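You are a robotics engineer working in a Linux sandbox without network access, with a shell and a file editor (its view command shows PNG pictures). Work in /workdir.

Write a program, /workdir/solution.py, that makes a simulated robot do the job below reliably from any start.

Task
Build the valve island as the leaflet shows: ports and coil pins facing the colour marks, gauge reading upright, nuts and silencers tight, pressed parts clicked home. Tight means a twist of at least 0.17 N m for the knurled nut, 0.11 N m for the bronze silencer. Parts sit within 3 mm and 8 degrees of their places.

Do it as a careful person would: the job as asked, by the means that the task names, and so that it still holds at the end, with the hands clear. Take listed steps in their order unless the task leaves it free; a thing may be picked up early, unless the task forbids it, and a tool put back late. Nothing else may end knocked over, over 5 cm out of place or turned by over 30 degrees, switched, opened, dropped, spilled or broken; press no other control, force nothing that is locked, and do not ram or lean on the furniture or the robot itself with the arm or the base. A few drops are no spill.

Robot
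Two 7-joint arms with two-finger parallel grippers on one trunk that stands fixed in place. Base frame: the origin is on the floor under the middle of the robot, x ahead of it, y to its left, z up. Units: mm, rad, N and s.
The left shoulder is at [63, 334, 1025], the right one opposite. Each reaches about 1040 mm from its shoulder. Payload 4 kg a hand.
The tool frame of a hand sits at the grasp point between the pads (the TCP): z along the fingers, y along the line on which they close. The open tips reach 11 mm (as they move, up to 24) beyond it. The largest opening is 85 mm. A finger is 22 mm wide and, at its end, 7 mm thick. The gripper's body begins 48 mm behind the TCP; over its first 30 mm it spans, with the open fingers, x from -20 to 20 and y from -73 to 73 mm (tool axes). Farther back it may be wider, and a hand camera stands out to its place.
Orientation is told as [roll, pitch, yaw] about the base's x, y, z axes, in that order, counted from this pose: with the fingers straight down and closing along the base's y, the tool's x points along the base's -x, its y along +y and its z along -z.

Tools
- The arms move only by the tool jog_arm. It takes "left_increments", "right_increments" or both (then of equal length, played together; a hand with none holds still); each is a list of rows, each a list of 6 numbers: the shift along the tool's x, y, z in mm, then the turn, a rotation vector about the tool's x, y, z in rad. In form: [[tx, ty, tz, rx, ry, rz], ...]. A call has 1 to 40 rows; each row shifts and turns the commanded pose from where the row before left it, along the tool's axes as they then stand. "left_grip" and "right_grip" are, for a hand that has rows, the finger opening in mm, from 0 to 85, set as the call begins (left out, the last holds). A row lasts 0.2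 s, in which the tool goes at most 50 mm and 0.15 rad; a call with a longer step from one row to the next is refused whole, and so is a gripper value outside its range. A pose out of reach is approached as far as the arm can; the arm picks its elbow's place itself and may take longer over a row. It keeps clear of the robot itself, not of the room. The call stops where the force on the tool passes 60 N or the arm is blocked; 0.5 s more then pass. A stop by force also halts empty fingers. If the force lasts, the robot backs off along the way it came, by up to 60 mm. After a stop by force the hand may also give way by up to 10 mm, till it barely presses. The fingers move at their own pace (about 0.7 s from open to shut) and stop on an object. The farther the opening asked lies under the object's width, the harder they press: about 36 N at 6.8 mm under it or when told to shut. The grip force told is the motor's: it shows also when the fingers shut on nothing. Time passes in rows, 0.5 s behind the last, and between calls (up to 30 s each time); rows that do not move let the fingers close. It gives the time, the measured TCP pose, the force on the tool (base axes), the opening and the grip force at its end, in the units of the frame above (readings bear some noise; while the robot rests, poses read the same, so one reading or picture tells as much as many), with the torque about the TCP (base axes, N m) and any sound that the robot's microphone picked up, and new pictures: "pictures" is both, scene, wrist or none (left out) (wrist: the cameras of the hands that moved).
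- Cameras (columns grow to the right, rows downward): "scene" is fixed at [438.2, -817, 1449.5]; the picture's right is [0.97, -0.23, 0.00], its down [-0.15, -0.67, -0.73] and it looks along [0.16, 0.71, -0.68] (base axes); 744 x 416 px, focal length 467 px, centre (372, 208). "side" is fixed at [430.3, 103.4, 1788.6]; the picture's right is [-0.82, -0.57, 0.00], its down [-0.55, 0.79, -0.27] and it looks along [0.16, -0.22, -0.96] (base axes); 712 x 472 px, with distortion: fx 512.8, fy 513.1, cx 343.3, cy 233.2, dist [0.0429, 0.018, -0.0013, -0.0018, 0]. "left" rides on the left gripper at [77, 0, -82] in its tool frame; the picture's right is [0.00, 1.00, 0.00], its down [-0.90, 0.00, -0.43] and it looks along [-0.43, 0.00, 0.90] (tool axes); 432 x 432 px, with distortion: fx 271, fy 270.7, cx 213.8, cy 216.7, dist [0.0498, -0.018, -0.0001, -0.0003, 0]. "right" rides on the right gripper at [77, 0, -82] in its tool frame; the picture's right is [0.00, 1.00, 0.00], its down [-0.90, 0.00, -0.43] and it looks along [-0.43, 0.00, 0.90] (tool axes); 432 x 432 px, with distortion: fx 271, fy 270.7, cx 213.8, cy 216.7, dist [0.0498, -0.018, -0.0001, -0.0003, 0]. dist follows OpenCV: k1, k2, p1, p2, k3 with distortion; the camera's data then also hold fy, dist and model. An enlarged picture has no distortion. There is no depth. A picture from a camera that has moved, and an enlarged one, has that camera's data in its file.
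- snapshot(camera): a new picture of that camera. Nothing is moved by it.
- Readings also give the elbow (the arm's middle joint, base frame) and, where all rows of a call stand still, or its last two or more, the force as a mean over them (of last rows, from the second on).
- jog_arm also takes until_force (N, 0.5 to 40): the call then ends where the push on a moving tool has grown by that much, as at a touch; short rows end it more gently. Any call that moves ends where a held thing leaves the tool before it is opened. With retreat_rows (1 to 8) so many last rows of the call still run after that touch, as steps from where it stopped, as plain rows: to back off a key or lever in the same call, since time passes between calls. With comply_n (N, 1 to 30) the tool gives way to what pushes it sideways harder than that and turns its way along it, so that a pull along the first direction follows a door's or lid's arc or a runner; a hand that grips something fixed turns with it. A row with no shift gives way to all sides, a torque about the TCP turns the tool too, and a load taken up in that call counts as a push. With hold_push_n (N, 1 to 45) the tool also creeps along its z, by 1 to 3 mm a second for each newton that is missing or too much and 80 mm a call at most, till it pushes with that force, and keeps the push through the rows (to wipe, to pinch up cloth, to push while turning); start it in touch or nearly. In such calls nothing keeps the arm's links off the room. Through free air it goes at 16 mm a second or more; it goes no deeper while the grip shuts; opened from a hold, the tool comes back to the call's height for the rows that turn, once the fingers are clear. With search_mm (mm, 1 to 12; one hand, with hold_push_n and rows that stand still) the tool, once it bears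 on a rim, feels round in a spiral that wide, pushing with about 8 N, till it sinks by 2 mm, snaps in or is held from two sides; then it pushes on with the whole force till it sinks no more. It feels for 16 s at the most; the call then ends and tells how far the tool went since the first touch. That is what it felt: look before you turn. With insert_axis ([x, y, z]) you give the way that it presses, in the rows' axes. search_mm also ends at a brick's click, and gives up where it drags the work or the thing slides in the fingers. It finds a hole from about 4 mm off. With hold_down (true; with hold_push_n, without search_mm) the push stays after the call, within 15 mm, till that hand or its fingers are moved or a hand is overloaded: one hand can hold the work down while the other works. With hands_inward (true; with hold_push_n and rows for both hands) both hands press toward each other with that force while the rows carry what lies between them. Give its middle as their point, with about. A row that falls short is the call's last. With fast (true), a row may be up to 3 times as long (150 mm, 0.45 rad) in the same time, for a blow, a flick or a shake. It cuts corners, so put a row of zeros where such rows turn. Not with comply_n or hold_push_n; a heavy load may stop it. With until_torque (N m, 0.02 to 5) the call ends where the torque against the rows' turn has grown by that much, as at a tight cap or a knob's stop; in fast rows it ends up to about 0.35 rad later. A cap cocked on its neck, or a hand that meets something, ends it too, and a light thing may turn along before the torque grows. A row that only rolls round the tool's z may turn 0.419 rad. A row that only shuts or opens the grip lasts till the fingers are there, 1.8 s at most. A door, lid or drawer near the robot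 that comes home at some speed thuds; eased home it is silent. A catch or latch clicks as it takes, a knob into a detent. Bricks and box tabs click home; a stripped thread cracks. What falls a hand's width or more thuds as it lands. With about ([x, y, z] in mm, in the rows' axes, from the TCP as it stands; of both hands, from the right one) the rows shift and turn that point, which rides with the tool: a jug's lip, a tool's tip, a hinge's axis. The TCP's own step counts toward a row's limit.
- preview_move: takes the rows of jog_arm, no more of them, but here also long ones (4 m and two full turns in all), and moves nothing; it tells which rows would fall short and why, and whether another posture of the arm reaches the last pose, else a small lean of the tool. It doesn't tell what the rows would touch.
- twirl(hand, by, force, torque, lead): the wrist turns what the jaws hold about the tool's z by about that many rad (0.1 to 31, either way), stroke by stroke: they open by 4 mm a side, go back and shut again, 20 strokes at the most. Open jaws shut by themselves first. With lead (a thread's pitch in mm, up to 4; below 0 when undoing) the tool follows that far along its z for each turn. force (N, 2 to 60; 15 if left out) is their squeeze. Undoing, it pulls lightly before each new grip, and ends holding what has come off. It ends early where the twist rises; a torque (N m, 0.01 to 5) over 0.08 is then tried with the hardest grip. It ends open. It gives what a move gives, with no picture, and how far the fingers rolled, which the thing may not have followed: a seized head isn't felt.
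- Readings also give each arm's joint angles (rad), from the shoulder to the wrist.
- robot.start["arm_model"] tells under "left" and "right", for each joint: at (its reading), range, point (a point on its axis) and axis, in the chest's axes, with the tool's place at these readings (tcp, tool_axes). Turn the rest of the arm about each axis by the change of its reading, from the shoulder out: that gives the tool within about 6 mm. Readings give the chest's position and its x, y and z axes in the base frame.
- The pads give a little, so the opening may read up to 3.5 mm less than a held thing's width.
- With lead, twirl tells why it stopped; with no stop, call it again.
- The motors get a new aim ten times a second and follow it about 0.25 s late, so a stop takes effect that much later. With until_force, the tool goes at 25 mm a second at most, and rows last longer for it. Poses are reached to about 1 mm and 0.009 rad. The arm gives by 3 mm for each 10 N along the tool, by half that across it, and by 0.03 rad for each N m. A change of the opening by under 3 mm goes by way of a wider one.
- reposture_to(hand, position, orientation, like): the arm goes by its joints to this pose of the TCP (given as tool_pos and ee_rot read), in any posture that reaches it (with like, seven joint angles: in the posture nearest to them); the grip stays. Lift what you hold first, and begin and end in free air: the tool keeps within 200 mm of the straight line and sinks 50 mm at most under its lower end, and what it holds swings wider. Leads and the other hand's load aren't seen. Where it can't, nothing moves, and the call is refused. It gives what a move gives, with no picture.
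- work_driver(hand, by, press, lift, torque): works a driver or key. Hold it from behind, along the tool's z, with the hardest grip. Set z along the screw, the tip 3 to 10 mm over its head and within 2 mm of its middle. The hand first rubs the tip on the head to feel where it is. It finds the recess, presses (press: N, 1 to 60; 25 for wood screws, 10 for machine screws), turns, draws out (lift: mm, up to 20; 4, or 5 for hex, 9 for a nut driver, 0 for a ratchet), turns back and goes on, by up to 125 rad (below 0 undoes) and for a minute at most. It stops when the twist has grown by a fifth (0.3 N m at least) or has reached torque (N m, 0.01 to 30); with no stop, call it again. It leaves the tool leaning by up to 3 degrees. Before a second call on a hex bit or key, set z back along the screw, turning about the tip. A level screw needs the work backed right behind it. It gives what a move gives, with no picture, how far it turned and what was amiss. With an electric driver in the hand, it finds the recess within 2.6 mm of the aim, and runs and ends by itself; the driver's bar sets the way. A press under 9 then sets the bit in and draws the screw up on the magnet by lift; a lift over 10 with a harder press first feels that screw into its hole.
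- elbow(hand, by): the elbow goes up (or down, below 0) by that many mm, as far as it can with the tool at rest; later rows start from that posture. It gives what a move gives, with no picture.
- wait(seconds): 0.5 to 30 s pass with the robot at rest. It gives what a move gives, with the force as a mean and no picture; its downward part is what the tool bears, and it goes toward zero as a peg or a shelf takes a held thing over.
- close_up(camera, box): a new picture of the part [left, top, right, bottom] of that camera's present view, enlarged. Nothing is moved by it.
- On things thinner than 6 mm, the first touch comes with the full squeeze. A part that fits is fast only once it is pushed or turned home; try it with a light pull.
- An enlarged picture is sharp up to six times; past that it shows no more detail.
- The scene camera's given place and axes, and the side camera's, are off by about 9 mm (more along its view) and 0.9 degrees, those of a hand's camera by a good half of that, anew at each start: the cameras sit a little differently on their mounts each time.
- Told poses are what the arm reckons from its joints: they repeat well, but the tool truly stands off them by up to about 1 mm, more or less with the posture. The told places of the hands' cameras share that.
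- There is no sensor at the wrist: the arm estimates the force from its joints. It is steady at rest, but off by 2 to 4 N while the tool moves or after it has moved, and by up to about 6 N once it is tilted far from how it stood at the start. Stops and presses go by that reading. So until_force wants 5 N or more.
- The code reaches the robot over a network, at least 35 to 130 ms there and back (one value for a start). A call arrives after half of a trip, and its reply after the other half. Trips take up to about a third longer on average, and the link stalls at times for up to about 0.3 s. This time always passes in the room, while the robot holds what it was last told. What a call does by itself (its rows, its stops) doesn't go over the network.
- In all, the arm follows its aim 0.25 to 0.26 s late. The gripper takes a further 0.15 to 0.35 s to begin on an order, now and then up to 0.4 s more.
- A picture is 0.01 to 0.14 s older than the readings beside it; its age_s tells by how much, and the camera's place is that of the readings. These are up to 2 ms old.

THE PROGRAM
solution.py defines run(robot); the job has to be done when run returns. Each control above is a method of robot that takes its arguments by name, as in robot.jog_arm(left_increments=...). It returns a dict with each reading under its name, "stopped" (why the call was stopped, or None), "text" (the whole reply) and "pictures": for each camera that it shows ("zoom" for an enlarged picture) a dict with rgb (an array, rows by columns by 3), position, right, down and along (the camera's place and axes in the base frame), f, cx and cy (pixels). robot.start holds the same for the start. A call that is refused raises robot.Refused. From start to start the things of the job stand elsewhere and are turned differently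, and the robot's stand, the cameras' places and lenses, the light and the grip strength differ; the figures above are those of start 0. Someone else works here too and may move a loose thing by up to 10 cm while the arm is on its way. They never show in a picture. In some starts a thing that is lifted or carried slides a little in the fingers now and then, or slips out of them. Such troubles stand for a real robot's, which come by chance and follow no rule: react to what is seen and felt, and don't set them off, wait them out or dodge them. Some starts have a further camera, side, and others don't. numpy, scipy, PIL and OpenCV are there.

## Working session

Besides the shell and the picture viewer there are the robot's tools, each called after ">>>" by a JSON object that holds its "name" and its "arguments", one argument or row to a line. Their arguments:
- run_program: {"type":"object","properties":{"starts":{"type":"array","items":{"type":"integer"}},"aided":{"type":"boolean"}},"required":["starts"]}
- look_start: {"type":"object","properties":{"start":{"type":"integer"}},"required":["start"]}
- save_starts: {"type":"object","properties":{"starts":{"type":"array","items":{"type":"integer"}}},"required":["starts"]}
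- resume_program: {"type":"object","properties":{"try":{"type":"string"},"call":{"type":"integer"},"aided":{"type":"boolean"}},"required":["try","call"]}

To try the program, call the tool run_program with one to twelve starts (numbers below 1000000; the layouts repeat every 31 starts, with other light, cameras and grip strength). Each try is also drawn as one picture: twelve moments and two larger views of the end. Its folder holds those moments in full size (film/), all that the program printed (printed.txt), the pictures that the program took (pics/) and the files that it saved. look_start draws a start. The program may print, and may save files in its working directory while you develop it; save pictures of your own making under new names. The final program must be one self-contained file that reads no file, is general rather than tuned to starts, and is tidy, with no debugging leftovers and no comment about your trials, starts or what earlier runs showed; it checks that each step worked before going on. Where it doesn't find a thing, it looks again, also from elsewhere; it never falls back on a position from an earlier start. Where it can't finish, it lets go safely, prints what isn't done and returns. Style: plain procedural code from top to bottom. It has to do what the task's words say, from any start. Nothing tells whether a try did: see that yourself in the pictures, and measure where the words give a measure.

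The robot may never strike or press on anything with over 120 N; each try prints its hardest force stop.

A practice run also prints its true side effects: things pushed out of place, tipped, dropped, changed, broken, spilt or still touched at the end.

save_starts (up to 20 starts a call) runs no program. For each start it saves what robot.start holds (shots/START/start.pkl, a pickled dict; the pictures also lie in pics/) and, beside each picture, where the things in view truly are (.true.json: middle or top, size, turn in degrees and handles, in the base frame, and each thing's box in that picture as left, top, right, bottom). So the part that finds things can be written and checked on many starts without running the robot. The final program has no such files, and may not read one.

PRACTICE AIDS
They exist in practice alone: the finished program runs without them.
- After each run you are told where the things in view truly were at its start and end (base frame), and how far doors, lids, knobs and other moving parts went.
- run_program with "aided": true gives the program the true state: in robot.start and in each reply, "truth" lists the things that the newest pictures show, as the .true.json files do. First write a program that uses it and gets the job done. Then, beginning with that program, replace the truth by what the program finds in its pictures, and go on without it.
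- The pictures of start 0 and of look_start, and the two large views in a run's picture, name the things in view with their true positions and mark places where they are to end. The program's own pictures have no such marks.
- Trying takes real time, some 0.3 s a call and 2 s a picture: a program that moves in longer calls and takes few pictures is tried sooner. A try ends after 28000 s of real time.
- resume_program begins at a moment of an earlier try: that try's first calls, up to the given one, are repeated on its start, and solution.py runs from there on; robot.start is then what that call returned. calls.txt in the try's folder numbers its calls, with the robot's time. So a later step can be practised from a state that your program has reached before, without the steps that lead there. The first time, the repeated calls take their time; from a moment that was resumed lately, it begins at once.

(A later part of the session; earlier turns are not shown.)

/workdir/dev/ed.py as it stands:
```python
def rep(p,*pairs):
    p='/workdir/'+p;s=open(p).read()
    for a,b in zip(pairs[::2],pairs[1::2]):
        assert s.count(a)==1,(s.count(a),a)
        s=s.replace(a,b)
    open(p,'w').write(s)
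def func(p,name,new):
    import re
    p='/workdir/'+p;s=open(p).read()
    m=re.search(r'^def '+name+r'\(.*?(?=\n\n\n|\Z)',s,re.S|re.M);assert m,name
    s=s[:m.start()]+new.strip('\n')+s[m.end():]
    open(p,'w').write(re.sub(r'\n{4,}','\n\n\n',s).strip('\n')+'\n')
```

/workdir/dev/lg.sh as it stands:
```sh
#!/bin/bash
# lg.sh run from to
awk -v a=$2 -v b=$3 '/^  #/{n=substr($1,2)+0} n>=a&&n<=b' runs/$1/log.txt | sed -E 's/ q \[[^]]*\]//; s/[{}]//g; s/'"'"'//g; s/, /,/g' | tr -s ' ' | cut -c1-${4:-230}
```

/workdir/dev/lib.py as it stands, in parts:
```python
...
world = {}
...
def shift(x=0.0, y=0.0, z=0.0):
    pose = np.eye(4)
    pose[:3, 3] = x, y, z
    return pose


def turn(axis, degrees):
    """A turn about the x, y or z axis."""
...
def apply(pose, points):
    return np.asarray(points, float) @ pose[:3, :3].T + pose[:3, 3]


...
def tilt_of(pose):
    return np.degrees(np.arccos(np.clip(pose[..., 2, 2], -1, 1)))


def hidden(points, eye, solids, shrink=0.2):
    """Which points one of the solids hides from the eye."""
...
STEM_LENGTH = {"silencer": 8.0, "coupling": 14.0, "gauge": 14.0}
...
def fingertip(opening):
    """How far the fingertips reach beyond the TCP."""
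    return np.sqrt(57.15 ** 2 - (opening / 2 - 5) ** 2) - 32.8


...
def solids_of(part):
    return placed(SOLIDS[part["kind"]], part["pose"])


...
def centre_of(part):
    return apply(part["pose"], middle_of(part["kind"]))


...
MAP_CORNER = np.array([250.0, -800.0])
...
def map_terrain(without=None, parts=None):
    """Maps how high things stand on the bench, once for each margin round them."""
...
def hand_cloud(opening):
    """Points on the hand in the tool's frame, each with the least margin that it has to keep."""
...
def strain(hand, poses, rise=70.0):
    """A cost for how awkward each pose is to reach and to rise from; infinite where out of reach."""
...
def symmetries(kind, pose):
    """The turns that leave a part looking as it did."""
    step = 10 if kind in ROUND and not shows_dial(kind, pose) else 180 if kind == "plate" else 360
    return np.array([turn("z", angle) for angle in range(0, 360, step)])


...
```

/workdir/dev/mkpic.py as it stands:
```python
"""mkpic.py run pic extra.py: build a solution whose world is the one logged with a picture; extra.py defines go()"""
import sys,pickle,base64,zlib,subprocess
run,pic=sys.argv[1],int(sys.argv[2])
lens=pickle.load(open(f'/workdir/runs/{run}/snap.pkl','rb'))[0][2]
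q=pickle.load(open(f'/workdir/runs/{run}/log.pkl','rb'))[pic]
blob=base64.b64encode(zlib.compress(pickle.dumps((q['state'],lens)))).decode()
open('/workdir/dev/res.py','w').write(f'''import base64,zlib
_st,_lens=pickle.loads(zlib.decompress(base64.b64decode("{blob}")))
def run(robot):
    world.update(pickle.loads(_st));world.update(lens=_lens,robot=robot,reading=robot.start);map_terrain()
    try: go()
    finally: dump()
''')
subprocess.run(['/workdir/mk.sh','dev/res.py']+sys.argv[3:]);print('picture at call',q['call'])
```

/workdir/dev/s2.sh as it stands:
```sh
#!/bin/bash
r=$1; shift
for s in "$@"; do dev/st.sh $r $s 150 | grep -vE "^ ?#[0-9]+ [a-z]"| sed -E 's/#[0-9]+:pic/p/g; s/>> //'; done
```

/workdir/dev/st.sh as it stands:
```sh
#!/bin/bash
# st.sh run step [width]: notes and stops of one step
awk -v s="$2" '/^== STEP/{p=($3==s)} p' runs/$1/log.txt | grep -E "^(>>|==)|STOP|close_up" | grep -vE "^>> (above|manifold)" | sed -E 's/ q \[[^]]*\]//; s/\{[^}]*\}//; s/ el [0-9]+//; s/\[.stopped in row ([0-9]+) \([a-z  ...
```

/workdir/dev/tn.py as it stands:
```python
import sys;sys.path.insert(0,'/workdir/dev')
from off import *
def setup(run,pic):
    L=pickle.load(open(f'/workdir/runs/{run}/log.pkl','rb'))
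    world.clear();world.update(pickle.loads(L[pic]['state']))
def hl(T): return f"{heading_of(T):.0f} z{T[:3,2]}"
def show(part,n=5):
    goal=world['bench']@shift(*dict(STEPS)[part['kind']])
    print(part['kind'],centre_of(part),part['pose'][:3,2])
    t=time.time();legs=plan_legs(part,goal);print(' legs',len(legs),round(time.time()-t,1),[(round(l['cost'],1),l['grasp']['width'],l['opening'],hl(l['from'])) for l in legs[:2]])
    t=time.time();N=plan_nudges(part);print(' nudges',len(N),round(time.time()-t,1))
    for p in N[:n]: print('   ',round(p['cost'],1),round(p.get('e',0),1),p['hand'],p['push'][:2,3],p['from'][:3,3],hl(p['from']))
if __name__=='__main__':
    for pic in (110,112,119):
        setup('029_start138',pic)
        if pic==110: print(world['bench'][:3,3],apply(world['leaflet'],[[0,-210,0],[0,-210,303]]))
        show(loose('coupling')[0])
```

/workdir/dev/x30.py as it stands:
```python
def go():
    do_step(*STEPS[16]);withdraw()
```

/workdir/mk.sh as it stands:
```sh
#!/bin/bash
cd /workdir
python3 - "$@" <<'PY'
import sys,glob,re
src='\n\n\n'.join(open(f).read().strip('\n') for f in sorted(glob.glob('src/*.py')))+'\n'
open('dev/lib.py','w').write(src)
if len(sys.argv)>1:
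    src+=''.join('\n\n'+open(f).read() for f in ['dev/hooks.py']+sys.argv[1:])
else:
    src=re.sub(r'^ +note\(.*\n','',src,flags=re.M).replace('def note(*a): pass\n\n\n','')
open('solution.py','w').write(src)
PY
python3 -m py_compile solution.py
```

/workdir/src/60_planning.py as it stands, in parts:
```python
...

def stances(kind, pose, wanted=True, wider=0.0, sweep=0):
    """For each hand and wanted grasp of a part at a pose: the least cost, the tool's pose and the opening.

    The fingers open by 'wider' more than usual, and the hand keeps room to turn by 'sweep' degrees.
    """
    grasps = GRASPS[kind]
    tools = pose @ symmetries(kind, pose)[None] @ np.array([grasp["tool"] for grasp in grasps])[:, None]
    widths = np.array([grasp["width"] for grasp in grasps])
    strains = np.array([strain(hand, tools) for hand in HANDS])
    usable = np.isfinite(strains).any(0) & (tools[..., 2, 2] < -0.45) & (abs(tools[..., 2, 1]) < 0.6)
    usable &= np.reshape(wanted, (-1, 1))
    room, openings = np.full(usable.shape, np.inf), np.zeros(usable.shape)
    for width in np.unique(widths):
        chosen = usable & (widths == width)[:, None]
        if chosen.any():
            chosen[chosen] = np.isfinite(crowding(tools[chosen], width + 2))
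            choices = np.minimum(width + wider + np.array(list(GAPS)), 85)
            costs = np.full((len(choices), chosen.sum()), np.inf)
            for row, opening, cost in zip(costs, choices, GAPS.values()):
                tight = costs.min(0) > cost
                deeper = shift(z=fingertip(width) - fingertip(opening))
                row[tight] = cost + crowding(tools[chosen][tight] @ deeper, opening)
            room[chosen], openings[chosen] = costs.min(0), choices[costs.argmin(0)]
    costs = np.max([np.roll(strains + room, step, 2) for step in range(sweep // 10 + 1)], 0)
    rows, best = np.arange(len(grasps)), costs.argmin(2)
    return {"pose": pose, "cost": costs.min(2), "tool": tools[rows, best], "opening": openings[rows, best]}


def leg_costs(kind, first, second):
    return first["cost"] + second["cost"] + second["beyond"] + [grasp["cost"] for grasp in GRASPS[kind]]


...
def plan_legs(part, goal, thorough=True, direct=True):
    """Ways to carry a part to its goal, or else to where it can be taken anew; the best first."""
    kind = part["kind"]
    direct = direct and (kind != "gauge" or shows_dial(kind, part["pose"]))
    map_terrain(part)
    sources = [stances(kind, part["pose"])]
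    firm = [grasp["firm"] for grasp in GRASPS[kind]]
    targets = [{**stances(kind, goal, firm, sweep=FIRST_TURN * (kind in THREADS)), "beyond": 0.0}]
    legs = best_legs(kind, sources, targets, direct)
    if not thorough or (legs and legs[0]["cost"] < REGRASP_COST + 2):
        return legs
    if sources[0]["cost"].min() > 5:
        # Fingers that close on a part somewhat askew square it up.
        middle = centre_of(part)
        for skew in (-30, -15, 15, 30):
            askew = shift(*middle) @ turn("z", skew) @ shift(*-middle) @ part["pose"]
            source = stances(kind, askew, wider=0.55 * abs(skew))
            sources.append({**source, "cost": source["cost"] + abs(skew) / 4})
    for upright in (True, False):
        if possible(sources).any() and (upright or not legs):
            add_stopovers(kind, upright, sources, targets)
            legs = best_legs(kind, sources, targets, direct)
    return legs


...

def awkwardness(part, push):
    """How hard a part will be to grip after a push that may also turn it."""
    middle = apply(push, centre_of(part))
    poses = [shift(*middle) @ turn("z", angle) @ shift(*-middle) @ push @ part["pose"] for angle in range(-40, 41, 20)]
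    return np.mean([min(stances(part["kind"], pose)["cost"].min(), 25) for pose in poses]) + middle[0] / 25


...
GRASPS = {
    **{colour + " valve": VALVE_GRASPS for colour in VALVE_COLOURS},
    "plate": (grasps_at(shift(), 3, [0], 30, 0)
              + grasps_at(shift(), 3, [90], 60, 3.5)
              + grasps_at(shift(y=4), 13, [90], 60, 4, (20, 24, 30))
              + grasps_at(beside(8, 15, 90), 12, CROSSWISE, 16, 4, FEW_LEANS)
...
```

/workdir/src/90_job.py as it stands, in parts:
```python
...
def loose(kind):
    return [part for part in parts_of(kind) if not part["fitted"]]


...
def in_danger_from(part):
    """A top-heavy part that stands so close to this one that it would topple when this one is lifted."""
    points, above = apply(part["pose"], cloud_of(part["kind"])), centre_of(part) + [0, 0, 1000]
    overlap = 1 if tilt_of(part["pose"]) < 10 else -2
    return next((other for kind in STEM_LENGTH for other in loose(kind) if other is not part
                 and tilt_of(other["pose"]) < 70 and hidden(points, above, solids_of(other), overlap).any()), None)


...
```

View /workdir/pics/m.png

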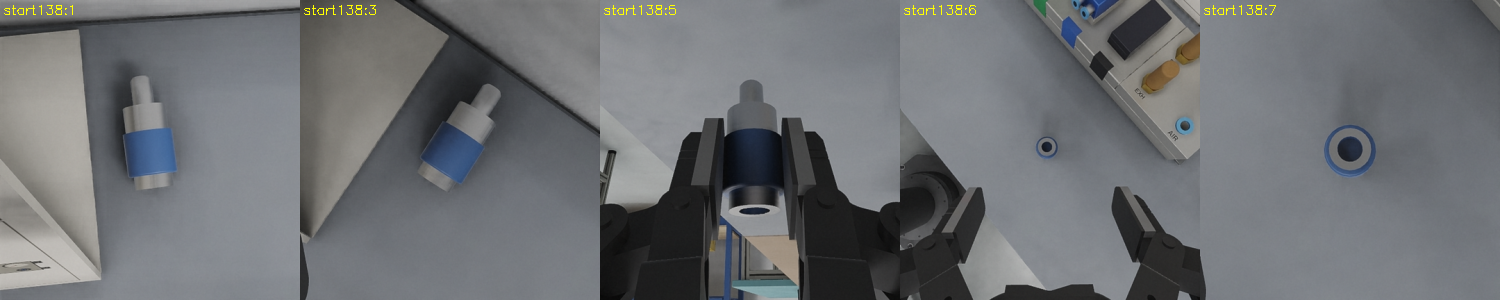

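```bash
cd /workdir && cat > /tmp/e.py <<'E'
import sys;sys.path.insert(0,'/workdir/dev')
from ed import *
rep('src/60_planning.py','''def stances(kind, pose, wanted=True, wider=0.0, sweep=0):''','''def stances(kind, pose, wanted=True, wider=0.0, aside=0.0, sweep=0):''',
'''    The fingers open by 'wider' more than usual, and the hand keeps room to turn by 'sweep' degrees.
''','''    The fingers open by 'wider' more than usual, their middle is 'aside' of the part's, and the hand
    keeps room to turn by 'sweep' degrees.
''',
'''np.array([grasp["tool"] for grasp in grasps])[:, None]
''','''np.array([grasp["tool"] for grasp in grasps])[:, None]
    tools = tools @ shift(y=aside)
''',
'''    if sources[0]["cost"].min() > 5:
        # Fingers that close on a part somewhat askew square it up.
        middle = centre_of(part)
        for skew in (-30, -15, 15, 30):
            askew = shift(*middle) @ turn("z", skew) @ shift(*-middle) @ part["pose"]
            source = stances(kind, askew, wider=0.55 * abs(skew))
            sources.append({**source, "cost": source["cost"] + abs(skew) / 4})
''','''    if sources[0]["cost"].min() > 5:
        sources += [rough_stances(part, skew, 0) for skew in (-30, -15, 15, 30)]
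    if min(source["cost"].min() for source in sources) > 12 and not is_top_heavy(part):
        sources += [rough_stances(part, skew, aside) for skew in range(-30, 31, 15) for aside in (-12, 12)]
''',
'''def leg_costs(kind, first, second):''','''def swung(part, degrees):
    """A part's pose once it is turned where it lies."""
    middle = centre_of(part)
    return shift(*middle) @ turn("z", degrees) @ shift(*-middle) @ part["pose"]


def rough_stances(part, skew, aside):
    """Stances that are askew or off the middle, from which the closing fingers square the part up."""
    by_body = [grasp["width"] > 10 or not aside for grasp in GRASPS[part["kind"]]]
    source = stances(part["kind"], swung(part, skew), by_body, 0.55 * abs(skew) + 2 * abs(aside), aside)
    return {**source, "cost": source["cost"] + abs(skew) / 4 + abs(aside) / 4}


def is_top_heavy(part):
    return part["kind"] in STEM_LENGTH and tilt_of(part["pose"]) < 70


def leg_costs(kind, first, second):''')
func('src/60_planning.py','awkwardness','''def awkwardness(part, push):
    """How hard a part will be to grip after a push that may also turn it."""
    costs = [stances(part["kind"], push @ swung(part, angle))["cost"].min() for angle in range(-40, 41, 20)]
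    return np.minimum(costs, 25).mean() + push[0, 3] / 25
''')
rep('src/90_job.py','''    return next((other for kind in STEM_LENGTH for other in loose(kind) if other is not part
                 and tilt_of(other["pose"]) < 70 and hidden(points, above, solids_of(other), overlap).any()), None)
''','''    return next((other for other in world["parts"] if other is not part and not other["fitted"]
                 and is_top_heavy(other) and hidden(points, above, solids_of(other), overlap).any()), None)
''')
E
python3 /tmp/e.py && ./mk.sh dev/none.py; cat > /tmp/m.py <<'E'
import sys;sys.path.insert(0,'/workdir/dev')
from tn import *
for run,pic in (('029_start138',110),('031_start138',1),('031_start138',4),('029_start138',112),('029_start138',119)):
    setup(run,pic);show(loose('coupling')[0],0)
E
python3 /tmp/m.py | sed 's/np.float64//g'
```

```text
coupling [ 881.73 -381.33  751.5 ] [-1.   -0.07 -0.  ]
 legs 6 8.9 [((29.8), 23, (44.5), '34 z[ 0.63  0.43 -0.64]'), ((29.8), 23, (44.5), '34 z[ 0.63  0.43 -0.64]')]
 nudges 11 2.5
coupling [ 881.39 -380.98  751.5 ] [-1.   -0.08 -0.  ]
 legs 0 1.9 []
 nudges 11 2.1
coupling [ 898.23 -385.2   751.5 ] [-1.   -0.05  0.  ]
 legs 6 8.3 [((26.1), 23, (44.5), '33 z[ 0.73  0.47 -0.5 ]'), ((26.2), 23, (44.5), '33 z[ 0.73  0.47 -0.5 ]')]
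 nudges 6 1.6
coupling [ 842.82 -365.03  751.5 ] [-0.87  0.5  -0.  ]
 legs 16 8.9 [((21.4), 52, (85.0), '60 z[ 0.38  0.66 -0.64]'), ((21.4), 52, (85.0), '60 z[ 0.38  0.66 -0.64]')]
 nudges 18 4.2
coupling [ 841.6  -358.72  751.5 ] [-0.21  0.98  0.  ]
 legs 0 1.8 []
 nudges 12 3.5
```

```bash
cd /workdir && cat > /tmp/m.py <<'E'
import sys;sys.path.insert(0,'/workdir/dev')
from tn import *
setup('031_start138',1);part=loose('coupling')[0];map_terrain(part)
for skew in (15,22,30,38):
  for aside in (0,-4,4,-12,12):
    best=[]
    for g in GRASPS['coupling']:
        if g['width']!=23: continue
        T=swung(part,skew)@symmetries('coupling',part['pose'])@g['tool']@shift(y=aside)
        T=T[np.isfinite(strain('right',T))&(T[:,2,2]<-.45)]
        if not len(T): continue
        o=23+5+.55*skew+2*abs(aside);pts,lay=hand_cloud(o);T=T@shift(z=fingertip(23)-fingertip(o))
        for t in T:
            sp=apply(t,pts);c=(sp[:,:2]-MAP_CORNER+.5).astype(int);d=world['terrain'][lay,c[:,0],c[:,1]]-sp[:,2]
            best.append(((d>0).sum(),t[:3,2].round(2).tolist(),pts[d>0].mean(0).round().tolist() if (d>0).any() else 0,sp[d>0].mean(0).round().tolist() if (d>0).any() else 0))
    print(skew,aside,sorted(best)[0])
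E
python3 /tmp/m.py | sed 's/np.int64//g'
```

```text
15 0 ((4), [0.52, 0.46, -0.72], [-10.0, 23.0, 23.0], [879.0, -403.0, 739.0])
15 -4 ((10), [0.52, 0.46, -0.72], [18.0, -25.0, 10.0], [869.0, -414.0, 741.0])
15 4 ((7), [0.69, 0.36, -0.63], [0.0, -18.0, -3.0], [859.0, -378.0, 772.0])
15 -12 ((13), [0.56, 0.34, -0.75], [6.0, 24.0, -17.0], [852.0, -384.0, 778.0])
15 12 ((12), [0.56, 0.34, -0.75], [1.0, -27.0, -12.0], [859.0, -378.0, 779.0])
22 0 ((3), [0.52, 0.4, -0.75], [-5.0, 23.0, -7.0], [859.0, -372.0, 782.0])
22 -4 ((5), [0.52, 0.4, -0.75], [1.0, 4.0, 3.0], [870.0, -389.0, 766.0])
22 4 ((3), [0.64, 0.44, -0.63], [-11.0, 28.0, 21.0], [887.0, -412.0, 739.0])
22 -12 ((10), [0.52, 0.4, -0.75], [22.0, -12.0, -11.0], [859.0, -420.0, 757.0])
22 12 ((4), [0.69, 0.34, -0.64], [13.0, -57.0, -25.0], [838.0, -352.0, 791.0])
30 0 ((1), [0.46, 0.47, -0.75], [-11.0, 30.0, 22.0], [889.0, -410.0, 741.0])
30 -4 ((4), [0.46, 0.47, -0.75], [32.0, -27.0, -5.0], [863.0, -430.0, 746.0])
30 4 ((1), [0.63, 0.43, -0.64], [11.0, -34.0, 20.0], [869.0, -353.0, 761.0])
30 -12 ((6), [0.53, 0.36, -0.77], [-12.0, 54.0, -14.0], [848.0, -352.0, 784.0])
30 12 ((1), [0.63, 0.43, -0.64], [11.0, -42.0, 16.0], [869.0, -353.0, 761.0])
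38 0 ((0), [0.57, 0.52, -0.64], 0, 0)
38 -4 ((1), [0.48, 0.43, -0.77], [-11.0, 36.0, 19.0], [865.0, -353.0, 760.0])
38 4 ((0), [0.57, 0.52, -0.64], 0, 0)
38 -12 ((3), [0.48, 0.43, -0.77], [61.0, 20.0, -48.0], [810.0, -435.0, 762.0])
38 12 ((0), [0.57, 0.52, -0.64], 0, 0)
```

```bash
cd /workdir && cat > /tmp/e.py <<'E'
import sys;sys.path.insert(0,'/workdir/dev')
from ed import *
rep('src/60_planning.py','for skew in range(-30, 31, 15) for aside in (-12, 12)]','for skew in (-36, -22, 0, 22, 36) for aside in (-10, 0, 10)]')
E
python3 /tmp/e.py && ./mk.sh dev/none.py; cat > /tmp/m.py <<'E'
import sys;sys.path.insert(0,'/workdir/dev')
from tn import *
for run,pic in (('029_start138',110),('031_start138',1),('031_start138',4),('029_start138',112),('029_start138',119)):
    setup(run,pic);show(loose('coupling')[0],0)
E
python3 /tmp/m.py | sed 's/np.float64//g';  python3 dev/mkres.py 029_start138 16
```

```text
coupling [ 881.73 -381.33  751.5 ] [-1.   -0.07 -0.  ]
 legs 9 9.9 [((29.8), 23, (44.5), '34 z[ 0.63  0.43 -0.64]'), ((29.8), 23, (44.5), '34 z[ 0.63  0.43 -0.64]')]
 nudges 11 3.2
coupling [ 881.39 -380.98  751.5 ] [-1.   -0.08 -0.  ]
 legs 6 8.8 [((31.8), 23, (47.8), '40 z[ 0.58  0.5  -0.64]'), ((31.8), 23, (47.8), '40 z[ 0.58  0.5  -0.64]')]
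 nudges 11 2.6
coupling [ 898.23 -385.2   751.5 ] [-1.   -0.05  0.  ]
 legs 6 8.8 [((26.1), 23, (44.5), '33 z[ 0.73  0.47 -0.5 ]'), ((26.2), 23, (44.5), '33 z[ 0.73  0.47 -0.5 ]')]
 nudges 6 1.6
coupling [ 842.82 -365.03  751.5 ] [-0.87  0.5  -0.  ]
 legs 16 9.8 [((21.0), 52, (85.0), '60 z[ 0.38  0.66 -0.64]'), ((21.0), 52, (85.0), '60 z[ 0.38  0.66 -0.64]')]
 nudges 18 3.9
coupling [ 841.6  -358.72  751.5 ] [-0.21  0.98  0.  ]
 legs 0 2.0 []
 nudges 12 3.9
call 541
```

>>> {"name": "resume_program", "arguments": {
  "try": "029_start138",
  "call": 541
}}

```text
start 138: the program ran to its end; ended at 1068 s after 63 calls; force stops 0; side effects: none; picture: runs/032_start138/film.png
truly, at the start (base frame, mm): solenoid coil middle [628.0, 56.0, 755.0], turned 78.0 degrees; solenoid coil middle [532.0, -360.0, 755.0], turned 0.0 degrees; solenoid coil middle [584.0, -296.0, 755.0], turned 180.0 degrees; solenoid coil middle [499.0, 58.0, 755.0], turned -166.0 degrees; red valve middle [603.0, 131.0, 775.0], turned 75.0 degrees; knurled nut middle [544.0, -309.0, 747.0], turned 4.0 degrees; yellow valve middle [596.0, 248.0, 775.0], turned -67.0 degrees; knurled nut middle [556.0, -545.0, 747.0], turned 149.0 degrees; green valve middle [772.0, 324.0, 775.0], turned 131.0 degrees; knurled nut middle [582.0, -48.0, 747.0], turned -95.0 degrees; blue valve middle [807.0, 163.0, 775.0], turned -77.0 degrees; knurled nut middle [554.0, -446.0, 747.0], turned 80.0 degrees; blanking plate middle [638.0, -394.0, 748.0], turned -58.0 degrees; bronze silencer middle [640.0, -203.0, 762.0], turned -24.0 degrees; bronze silencer middle [609.0, -553.0, 762.0], turned -93.0 degrees; air coupling middle [890.0, -380.0, 751.0], turned -85.0 degrees
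truly, at the end (base frame, mm): solenoid coil middle [720.0, -130.0, 819.0], turned -90.0 degrees; solenoid coil middle [719.0, -22.0, 819.0], turned -91.0 degrees; solenoid coil middle [719.0, -76.0, 819.0], turned -91.0 degrees; solenoid coil middle [720.0, 32.0, 819.0], turned -90.0 degrees; red valve middle [714.0, 32.0, 811.0], turned -90.0 degrees; knurled nut middle [726.0, -22.0, 842.0], turned -10.0 degrees; yellow valve middle [714.0, -22.0, 811.0], turned -90.0 degrees; knurled nut middle [726.0, -130.0, 842.0], turned 149.0 degrees; green valve middle [714.0, -76.0, 811.0], turned -90.0 degrees; knurled nut middle [726.0, 32.0, 842.0], turned -69.0 degrees; blue valve middle [714.0, -130.0, 811.0], turned -91.0 degrees; knurled nut middle [726.0, -76.0, 842.0], turned 66.0 degrees; blanking plate middle [718.0, -184.0, 784.0], turned -90.0 degrees; bronze silencer middle [692.0, -238.0, 790.0], turned 6.0 degrees; bronze silencer middle [744.0, -238.0, 790.0], turned -53.0 degrees; air coupling middle [688.0, -296.0, 790.0], turned 159.0 degrees
The valve island is built.
t 1068 real 176 cpu 37 ['16couplingx2']
```

```bash
cd /workdir && dev/s2.sh 032_start138 16 | cut -c1-150 | head -9; dev/lg.sh 032_start138 542 562 170 | grep -E "preview|pick_up"; python3 dev/mkpic.py 029_start138 117 dev/x30.py
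```

```text
== STEP 16 coupling call 541 t 947.6 real 0 parts 17
p0 p1 nudge 23.13 [19.32 -5.18] [ 0.47 0.47 -0.74]
p2 p3 LEG coupling right c26.7 w23 o52/37 38/50>90/-40 STAGE [ 933.87 -383.51 751.5 ] tilt90 score0.57
p4 confirm coupling 0.66 1.0 [ 0.2 -0.2 -0. ]
p5 in hand coupling 0.39 [ 0.92 -0.08 6.7 ] [-0.07 0.88 0.01]
p6 p7 LEG coupling right c5.5 w23 o37/37 -163/-29>70/60 [ 563.07 -221.07 751.5 ] tilt90 score0.51
p8 confirm coupling 0.77 1.0 [-0.54 0.32 -0. ]
p9 in hand coupling 0.77 [ 0.75 -0.26 -0.27] [ 0.05 0.13 -0.04]
touch [ 0.2 0.27 6.16 0. 0. -0. ]
 #542 look_at/can_reach/in_reach preview_move [every row is in reach]
 #546 nudge/can_reach/in_reach preview_move [every row is in reach]
 #551 look_at/can_reach/in_reach preview_move [every row is in reach]
 #557 fetch/can_reach/in_reach preview_move [every row is in reach]
 #558 pick_up/travel/set_fingers right: 1,right_grip: 51.8 t 990.1 [868.0,-410.0,841.7] 36/30 F [0.6,-0.3,-1.0] M -0.13 w 52.0 0.1 el 1101 
 #559 pick_up/travel/move right: 4 t 991.5 [882.9,-397.5,796.2] 38/50 F [-0.9,-2.2,-1.8] M -0.21 w 52.0 0.0 el 1021 
 #560 fetch/pick_up/confirm close_up pic4
 #561 fetch/pick_up/feel_way right: 7,until_force: 10 t 993.5 [882.7,-397.0,768.3] 39/50 F [-0.8,0.9,0.0] M -0.3 w 52.0 0.1 el 1003 
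 #562 fetch/pick_up/set_fingers right: 1,right_grip: 0.0 t 995.3 [883.2,-398.0,768.9] 39/50 F [-1.4,-1.0,0.0] M -0.26 w 21.6 32.4 el 1003 
picture at call 580
```

>>> {"name": "resume_program", "arguments": {
  "try": "029_start138",
  "call": 580
}}

```text
start 138: the program ran to its end; ended at 1148 s after 51 calls; force stops 0; side effects: none; picture: runs/033_start138/film.png
truly, at the start (base frame, mm): solenoid coil middle [628.0, 56.0, 755.0], turned 78.0 degrees; solenoid coil middle [532.0, -360.0, 755.0], turned 0.0 degrees; solenoid coil middle [584.0, -296.0, 755.0], turned 180.0 degrees; solenoid coil middle [499.0, 58.0, 755.0], turned -166.0 degrees; red valve middle [603.0, 131.0, 775.0], turned 75.0 degrees; knurled nut middle [544.0, -309.0, 747.0], turned 4.0 degrees; yellow valve middle [596.0, 248.0, 775.0], turned -67.0 degrees; knurled nut middle [556.0, -545.0, 747.0], turned 149.0 degrees; green valve middle [772.0, 324.0, 775.0], turned 131.0 degrees; knurled nut middle [582.0, -48.0, 747.0], turned -95.0 degrees; blue valve middle [807.0, 163.0, 775.0], turned -77.0 degrees; knurled nut middle [554.0, -446.0, 747.0], turned 80.0 degrees; blanking plate middle [638.0, -394.0, 748.0], turned -58.0 degrees; bronze silencer middle [640.0, -203.0, 762.0], turned -24.0 degrees; bronze silencer middle [609.0, -553.0, 762.0], turned -93.0 degrees; air coupling middle [890.0, -380.0, 751.0], turned -85.0 degrees
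truly, at the end (base frame, mm): solenoid coil middle [720.0, -130.0, 819.0], turned -90.0 degrees; solenoid coil middle [719.0, -22.0, 819.0], turned -91.0 degrees; solenoid coil middle [719.0, -76.0, 819.0], turned -91.0 degrees; solenoid coil middle [720.0, 32.0, 819.0], turned -90.0 degrees; red valve middle [714.0, 32.0, 811.0], turned -90.0 degrees; knurled nut middle [726.0, -22.0, 842.0], turned -10.0 degrees; yellow valve middle [714.0, -22.0, 811.0], turned -90.0 degrees; knurled nut middle [726.0, -130.0, 842.0], turned 149.0 degrees; green valve middle [714.0, -76.0, 811.0], turned -90.0 degrees; knurled nut middle [726.0, 32.0, 842.0], turned -69.0 degrees; blue valve middle [714.0, -130.0, 811.0], turned -91.0 degrees; knurled nut middle [726.0, -76.0, 842.0], turned 66.0 degrees; blanking plate middle [718.0, -184.0, 784.0], turned -90.0 degrees; bronze silencer middle [692.0, -238.0, 790.0], turned 6.0 degrees; bronze silencer middle [744.0, -238.0, 790.0], turned -53.0 degrees; air coupling middle [688.0, -296.0, 790.0], turned 94.0 degrees
```

```bash
cd /workdir && dev/s2.sh 033_start138 16 | cut -c1-150 | head -7; echo; dev/s2.sh 029_start124 11 16 | grep -vE "climb|^sits (red|yel|gre|blu|coil|plate|sil|gau)" | cut -c1-140 | head -32; for r in 127 128; do tail -1 runs/029_start$r/printed.txt; grep "^== STEP" runs/029_start$r/log.txt | awk '{for(i=1;i<=NF;i++) if($i=="call") printf "%s:%s ",$3,$(i+1)}'; echo; done
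```

```text
== STEP 16 coupling call 0 t 1044.4 real 101 parts 17
p0 p1 nudge 25.0 [-20. 0.] [ 0.47 0.47 -0.74]
p2 p3 LEG coupling right c29.2 w23 o57/37 60/40>120/40 STAGE [ 834.12 -395.19 751.5 ] tilt90 score0.60
p4 confirm coupling 0.68 0.87 [-0.11 -1.09 -0. ]
p5 in hand coupling 0.65 [-0.24 -0.57 -0.26] [-0.04 -0.02 0.22]
p6 p7 LEG coupling right c6.0 w23 o37/37 120/-40>50/50 [574.98 -31.42 751.5 ] tilt90 score0.56
p8 confirm coupling 0.77 1.0 [-0.65 1.16 -0. ]

== STEP 11 nut call 379 t 630.2 real 815 parts 17
p80 p81 LEG nut right c0.9 w24 o38/38 20/30>50/30 [ 687.07 -126.88 740.1 ] tilt0 score0.67
p82 confirm nut 0.03 1.0 [ 2.34 -0.12 -0. ]
p83 p84 LEG nut right c3.7 w24 o38/38 60/40>60/40 [ 825.73 -303.56 740.1 ] tilt0 score0.67
p85 confirm nut 0.82 1.0 [-0.12 0.11 0. ]
p86 p87 p88 p89 LEG nut right c0.8 w24 o38/38 40/30>50/30 [681.47 -59.74 740.1 ] tilt0 score0.64
p90 confirm nut 0.78 1.0 [ 0.09 0.05 -0. ]
p91 in hand nut 0.8 [0.43 0.42 0. ] [0.03 0.06 0. ]
touch [ 0.37 0.21 7.82 -0. -0.01 -0. ]
twist 0.26
p92 sits nut 0.81 [-0.01 0.05 0.15] [-0.18 0.05 -0. ]
== STEP 16 coupling call 584 t 974.7 real 1321 parts 17
p113 p114 LEG coupling right c0.0 w23 o37/37 60/20>30/20 [ 571.19 -139.41 740. ] tilt0 score0.53
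p115 confirm coupling 0.77 1.0 [-0. 0.15 -0. ]
p116 p117 p118 LEG coupling right c1.1 w23 o37/37 -0/10>10/10 [ 699.77 -241.52 740. ] tilt0 score0.40
p119 confirm coupling 0.76 0.9 [ 0.05 -0.37 -0. ]
p120 in hand coupling 0.64 [-0.13 0.12 -0.3 ] [0.23 0.01 0. ]
touch [ 0.66 -0.52 5.37 -0. -0. 0.01]
bear True 2.05 12.8
p121 sits coupling 0.9 [ 1.86 0.24 -0.06] [0.12 0.42 0. ]
p122 sits red valve 0.55 [-0.51 0.5 -0.1 ] [-0.48 0.82 1.46]
sits nut 0.71 [ 0.19 -0.56 0.15] [ 0.06 -0.16 -0. ]
sits nut 0.71 [ 0.06 -0.45 0.22] [ 0.18 -0.15 -0. ]
p123 sits green valve 0.61 [-0.94 0.88 0.77] [1.28 1.21 0.79]
sits nut 0.78 [-0.29 -0.37 0.1 ] [ 0.02 -0.01 0. ]
sits nut 0.74 [-0.39 -0.09 0.23] [ 0.17 -0.04 -0. ]
p124 sits plate 0.78 [ 0.39 -0.34 0.07] [1.24 0.19 0.4 ]
sits coupling 0.73 [ 1.02 -0.79 -0.3 ] [-0.65 1.31 0. ]
t 1102 real 1684 cpu 190 ['3blue valvex2']
0:48 1:70 2:90 3:109 4:151 5:173 6:192 7:210 8:230 9:249 10:306 11:362 12:420 13:495 14:539 15:572 16:600 
t 1160 real 1617 cpu 139 ['8coilx2']
0:47 1:68 2:88 3:112 4:136 5:159 6:180 7:199 8:223 9:259 10:377 11:475 12:512 13:571 14:608 15:641 16:663 
```

```bash
cd /workdir && dev/s2.sh 029_start128 9 10 | cut -c1-140; dev/lg.sh 029_start128 259 377 150 | grep -E "roll_down|tighten_once/set_fingers|start_thread" | sed -E 's/ t [0-9.]+//; s/ el [0-9]+//; s/ F \[[^]]*\]//' | cut -c1-130 | head -40; dev/lg.sh 029_start128 284 372 190 | grep -oE " w [0-9.]+" | tr -d 'w\n'
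```

```text
== STEP 9 nut call 259 t 444.9 real 554 parts 17
p70 p71 LEG nut left c0.1 w24 o38/38 -70/20>0/20 [596.39 -84.5 740.1 ] tilt0 score0.70
p72 confirm nut 0.74 1.0 [0.18 0.18 0. ]
p73 in hand nut 0.74 [-0.11 0.4 0.15] [0.01 0.01 0. ]
touch [-0.32 -0.5 7.63 0. 0.01 -0. ]
climb 23.2 24.5
twist -0.05
climb 23.6 24.8
twist 0.19
climb 23.2 23.9
twist 0.11
climb 23.9 24.5
twist 0.22
p74 sits nut 0.78 [ 0.41 -0.35 0.04] [ 0.07 -0. 0. ]
== STEP 10 nut call 377 t 625.7 real 799 parts 17
p75 p76 LEG nut right c0.9 w24 o38/38 50/30>60/30 [ 491.47 -331.85 740.1 ] tilt0 score0.70
p77 confirm nut 0.8 1.0 [-0.37 -0.15 -0. ]
p78 in hand nut 0.8 [-0.1 0.62 -0.04] [0.02 0.1 0. ]
touch [ 0.56 0.06 7.3 0. -0. 0. ]
climb 23.2 23.9
twist 0.15
climb 23.6 24.5
twist 0.1
climb 23.2 23.9
twist 0.3
p79 sits nut 0.77 [2.65 0.58 0.18] [0.03 0.07 0. ]
 #277 fit_load/start_thread left: 6 [722.1,135.8,870.9] -40/20 M 0.02 w 24.5 23.7 
 #278 start_thread/let_go/set_fingers left: 1,left_grip: 33.0 [721.6,136.4,870.9] -40/20 M 0.02 w 33.7 0.1 
 #279 start_thread/let_go/move left: 2 [722.4,135.9,901.0] -40/20 M 0.05 w 33.1 0.0 
 #283 screw_home/roll_down/move left: 2 [719.1,134.4,863.4] -10/25 M 0.19 w 33.1 0.0 
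 #284 fit_load/screw_home/roll_down left: 36,left_grip: 26.5 [719.2,133.9,863.5] -10/25 M 0.23 w 26.5 0.0 
 #285 fit_load/screw_home/roll_down left: 36,left_grip: 26.5 [718.8,134.2,863.5] -10/25 M 0.09 w 26.5 0.1 
 #286 fit_load/screw_home/roll_down left: 32,left_grip: 26.5 [718.7,134.0,863.5] -10/25 M -0.02 w 26.5 0.1 
 #287 screw_home/roll_down/set_fingers left: 1,left_grip: 33.0 [718.6,134.2,863.4] -10/25 M 0.05 w 33.7 0.1 
 #289 screw_home/tighten_once/set_fingers left: 1,left_grip: 0.0 [720.5,129.7,863.7] 26/25 M 0.0 w 23.2 24.1 
 #302 screw_home/tighten_once/set_fingers left: 1,left_grip: 33.0 [721.9,136.7,863.3] -46/25 M 0.25 w 33.7 0.2 
 #303 screw_home/roll_down/move left: 8 [719.0,134.8,862.9] -10/25 M 0.24 w 33.7 0.0 
 #304 fit_load/screw_home/roll_down left: 16,left_grip: 26.5 [718.8,134.1,864.5] -10/25 M -0.03 w 26.5 0.1 
 #305 screw_home/roll_down/set_fingers left: 1,left_grip: 33.0 [718.4,134.7,863.9] -10/25 M 0.0 w 33.7 0.1 
 #307 screw_home/tighten_once/set_fingers left: 1,left_grip: 0.0 [720.4,129.6,863.1] 26/25 M 0.0 w 23.2 24.0 
 #320 screw_home/tighten_once/set_fingers left: 1,left_grip: 33.0 [720.9,136.3,862.7] -46/25 M 0.18 w 33.7 0.0 
 #321 screw_home/roll_down/move left: 8 [719.3,134.5,864.2] -10/25 M 0.11 w 33.7 0.1 
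 #322 fit_load/screw_home/roll_down left: 16,left_grip: 26.5 [719.1,134.9,864.0] -10/25 M 0.14 w 26.5 0.3 
 #323 screw_home/roll_down/set_fingers left: 1,left_grip: 33.0 [719.1,134.9,863.9] -10/25 M 0.13 w 32.4 0.0 
 #325 screw_home/tighten_once/set_fingers left: 1,left_grip: 0.0 [720.7,129.7,862.9] 26/25 M -0.15 w 24.8 23.6 
 #333 screw_home/tighten_once/set_fingers left: 1,left_grip: 33.0 [719.9,135.0,862.5] -16/25 M 0.25 w 33.1 0.0 
 #334 screw_home/tighten_once/set_fingers left: 1,left_grip: 0.0 [720.0,134.3,862.9] -16/25 M 0.26 w 24.5 23.6 
 #340 screw_home/tighten_once/set_fingers left: 1,left_grip: 33.0 [721.8,137.0,862.8] -46/25 M 0.12 w 32.8 0.0 
 #345 screw_home/tighten_once/set_fingers left: 1,left_grip: 0.0 [720.5,129.8,863.0] 26/25 M -0.11 w 24.5 24.0 
 #354 screw_home/tighten_once/set_fingers left: 1,left_grip: 33.0 [719.6,135.6,863.1] -22/25 M 0.1 w 32.8 0.1 
 #355 screw_home/tighten_once/set_fingers left: 1,left_grip: 0.0 [719.3,135.0,863.2] -22/25 M 0.25 w 24.8 24.3 
 #360 screw_home/tighten_once/set_fingers left: 1,left_grip: 33.0 [721.0,137.7,863.1] -46/25 M 0.27 w 33.1 0.1 
 #362 screw_home/tighten_once/set_fingers left: 1,left_grip: 0.0 [720.8,129.8,863.0] 26/25 M -0.06 w 24.5 23.6 
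 #370 screw_home/tighten_once/set_fingers left: 1,left_grip: 33.0 [720.2,135.6,862.9] -16/25 M 0.03 w 33.1 0.1 
 #371 screw_home/tighten_once/set_fingers left: 1,left_grip: 0.0 [719.7,134.4,863.5] -16/25 M 0.16 w 23.9 24.1 
 #373 screw_home/tighten_once/set_fingers left: 1,left_grip: 33.0 [720.1,136.1,862.9] -22/25 M 0.15 w 32.8 0.0 
  26.5  26.5  26.5  33.7  33.1  23.2  23.2  23.2  23.2  23.2  23.2  23.2  23.2  23.2  23.2  23.2  23.2  23.2  33.7  33.7  26.5  33.7  33.7  23.2  23.2  23.2  23.2  23.2  23.2  23.2  23.2  23.2  23.2  23.2  23.2  23.2  33.7  33.7  26.5  32.4  32.4  24.8  24.8  24.8  23.9  23.2  23.2  23.6  24.5  33.1  24.5  24.8  24.8  24.8  24.5  23.6  32.8  32.8  32.8  32.8  32.8  24.5  24.8  24.8  24.8  23.9  23.6  23.6  23.9  24.8  32.8  24.8  24.8  24.8  24.5  23.9  33.1  32.8  24.5  24.8  24.8  24.8  24.5  23.6  23.2  23.9  33.1  23.9  24.5
```

```bash
cd /workdir && ./mk.sh dev/none.py && rm -rf src_034 && cp -r src src_034
```

```text
(no output)
```

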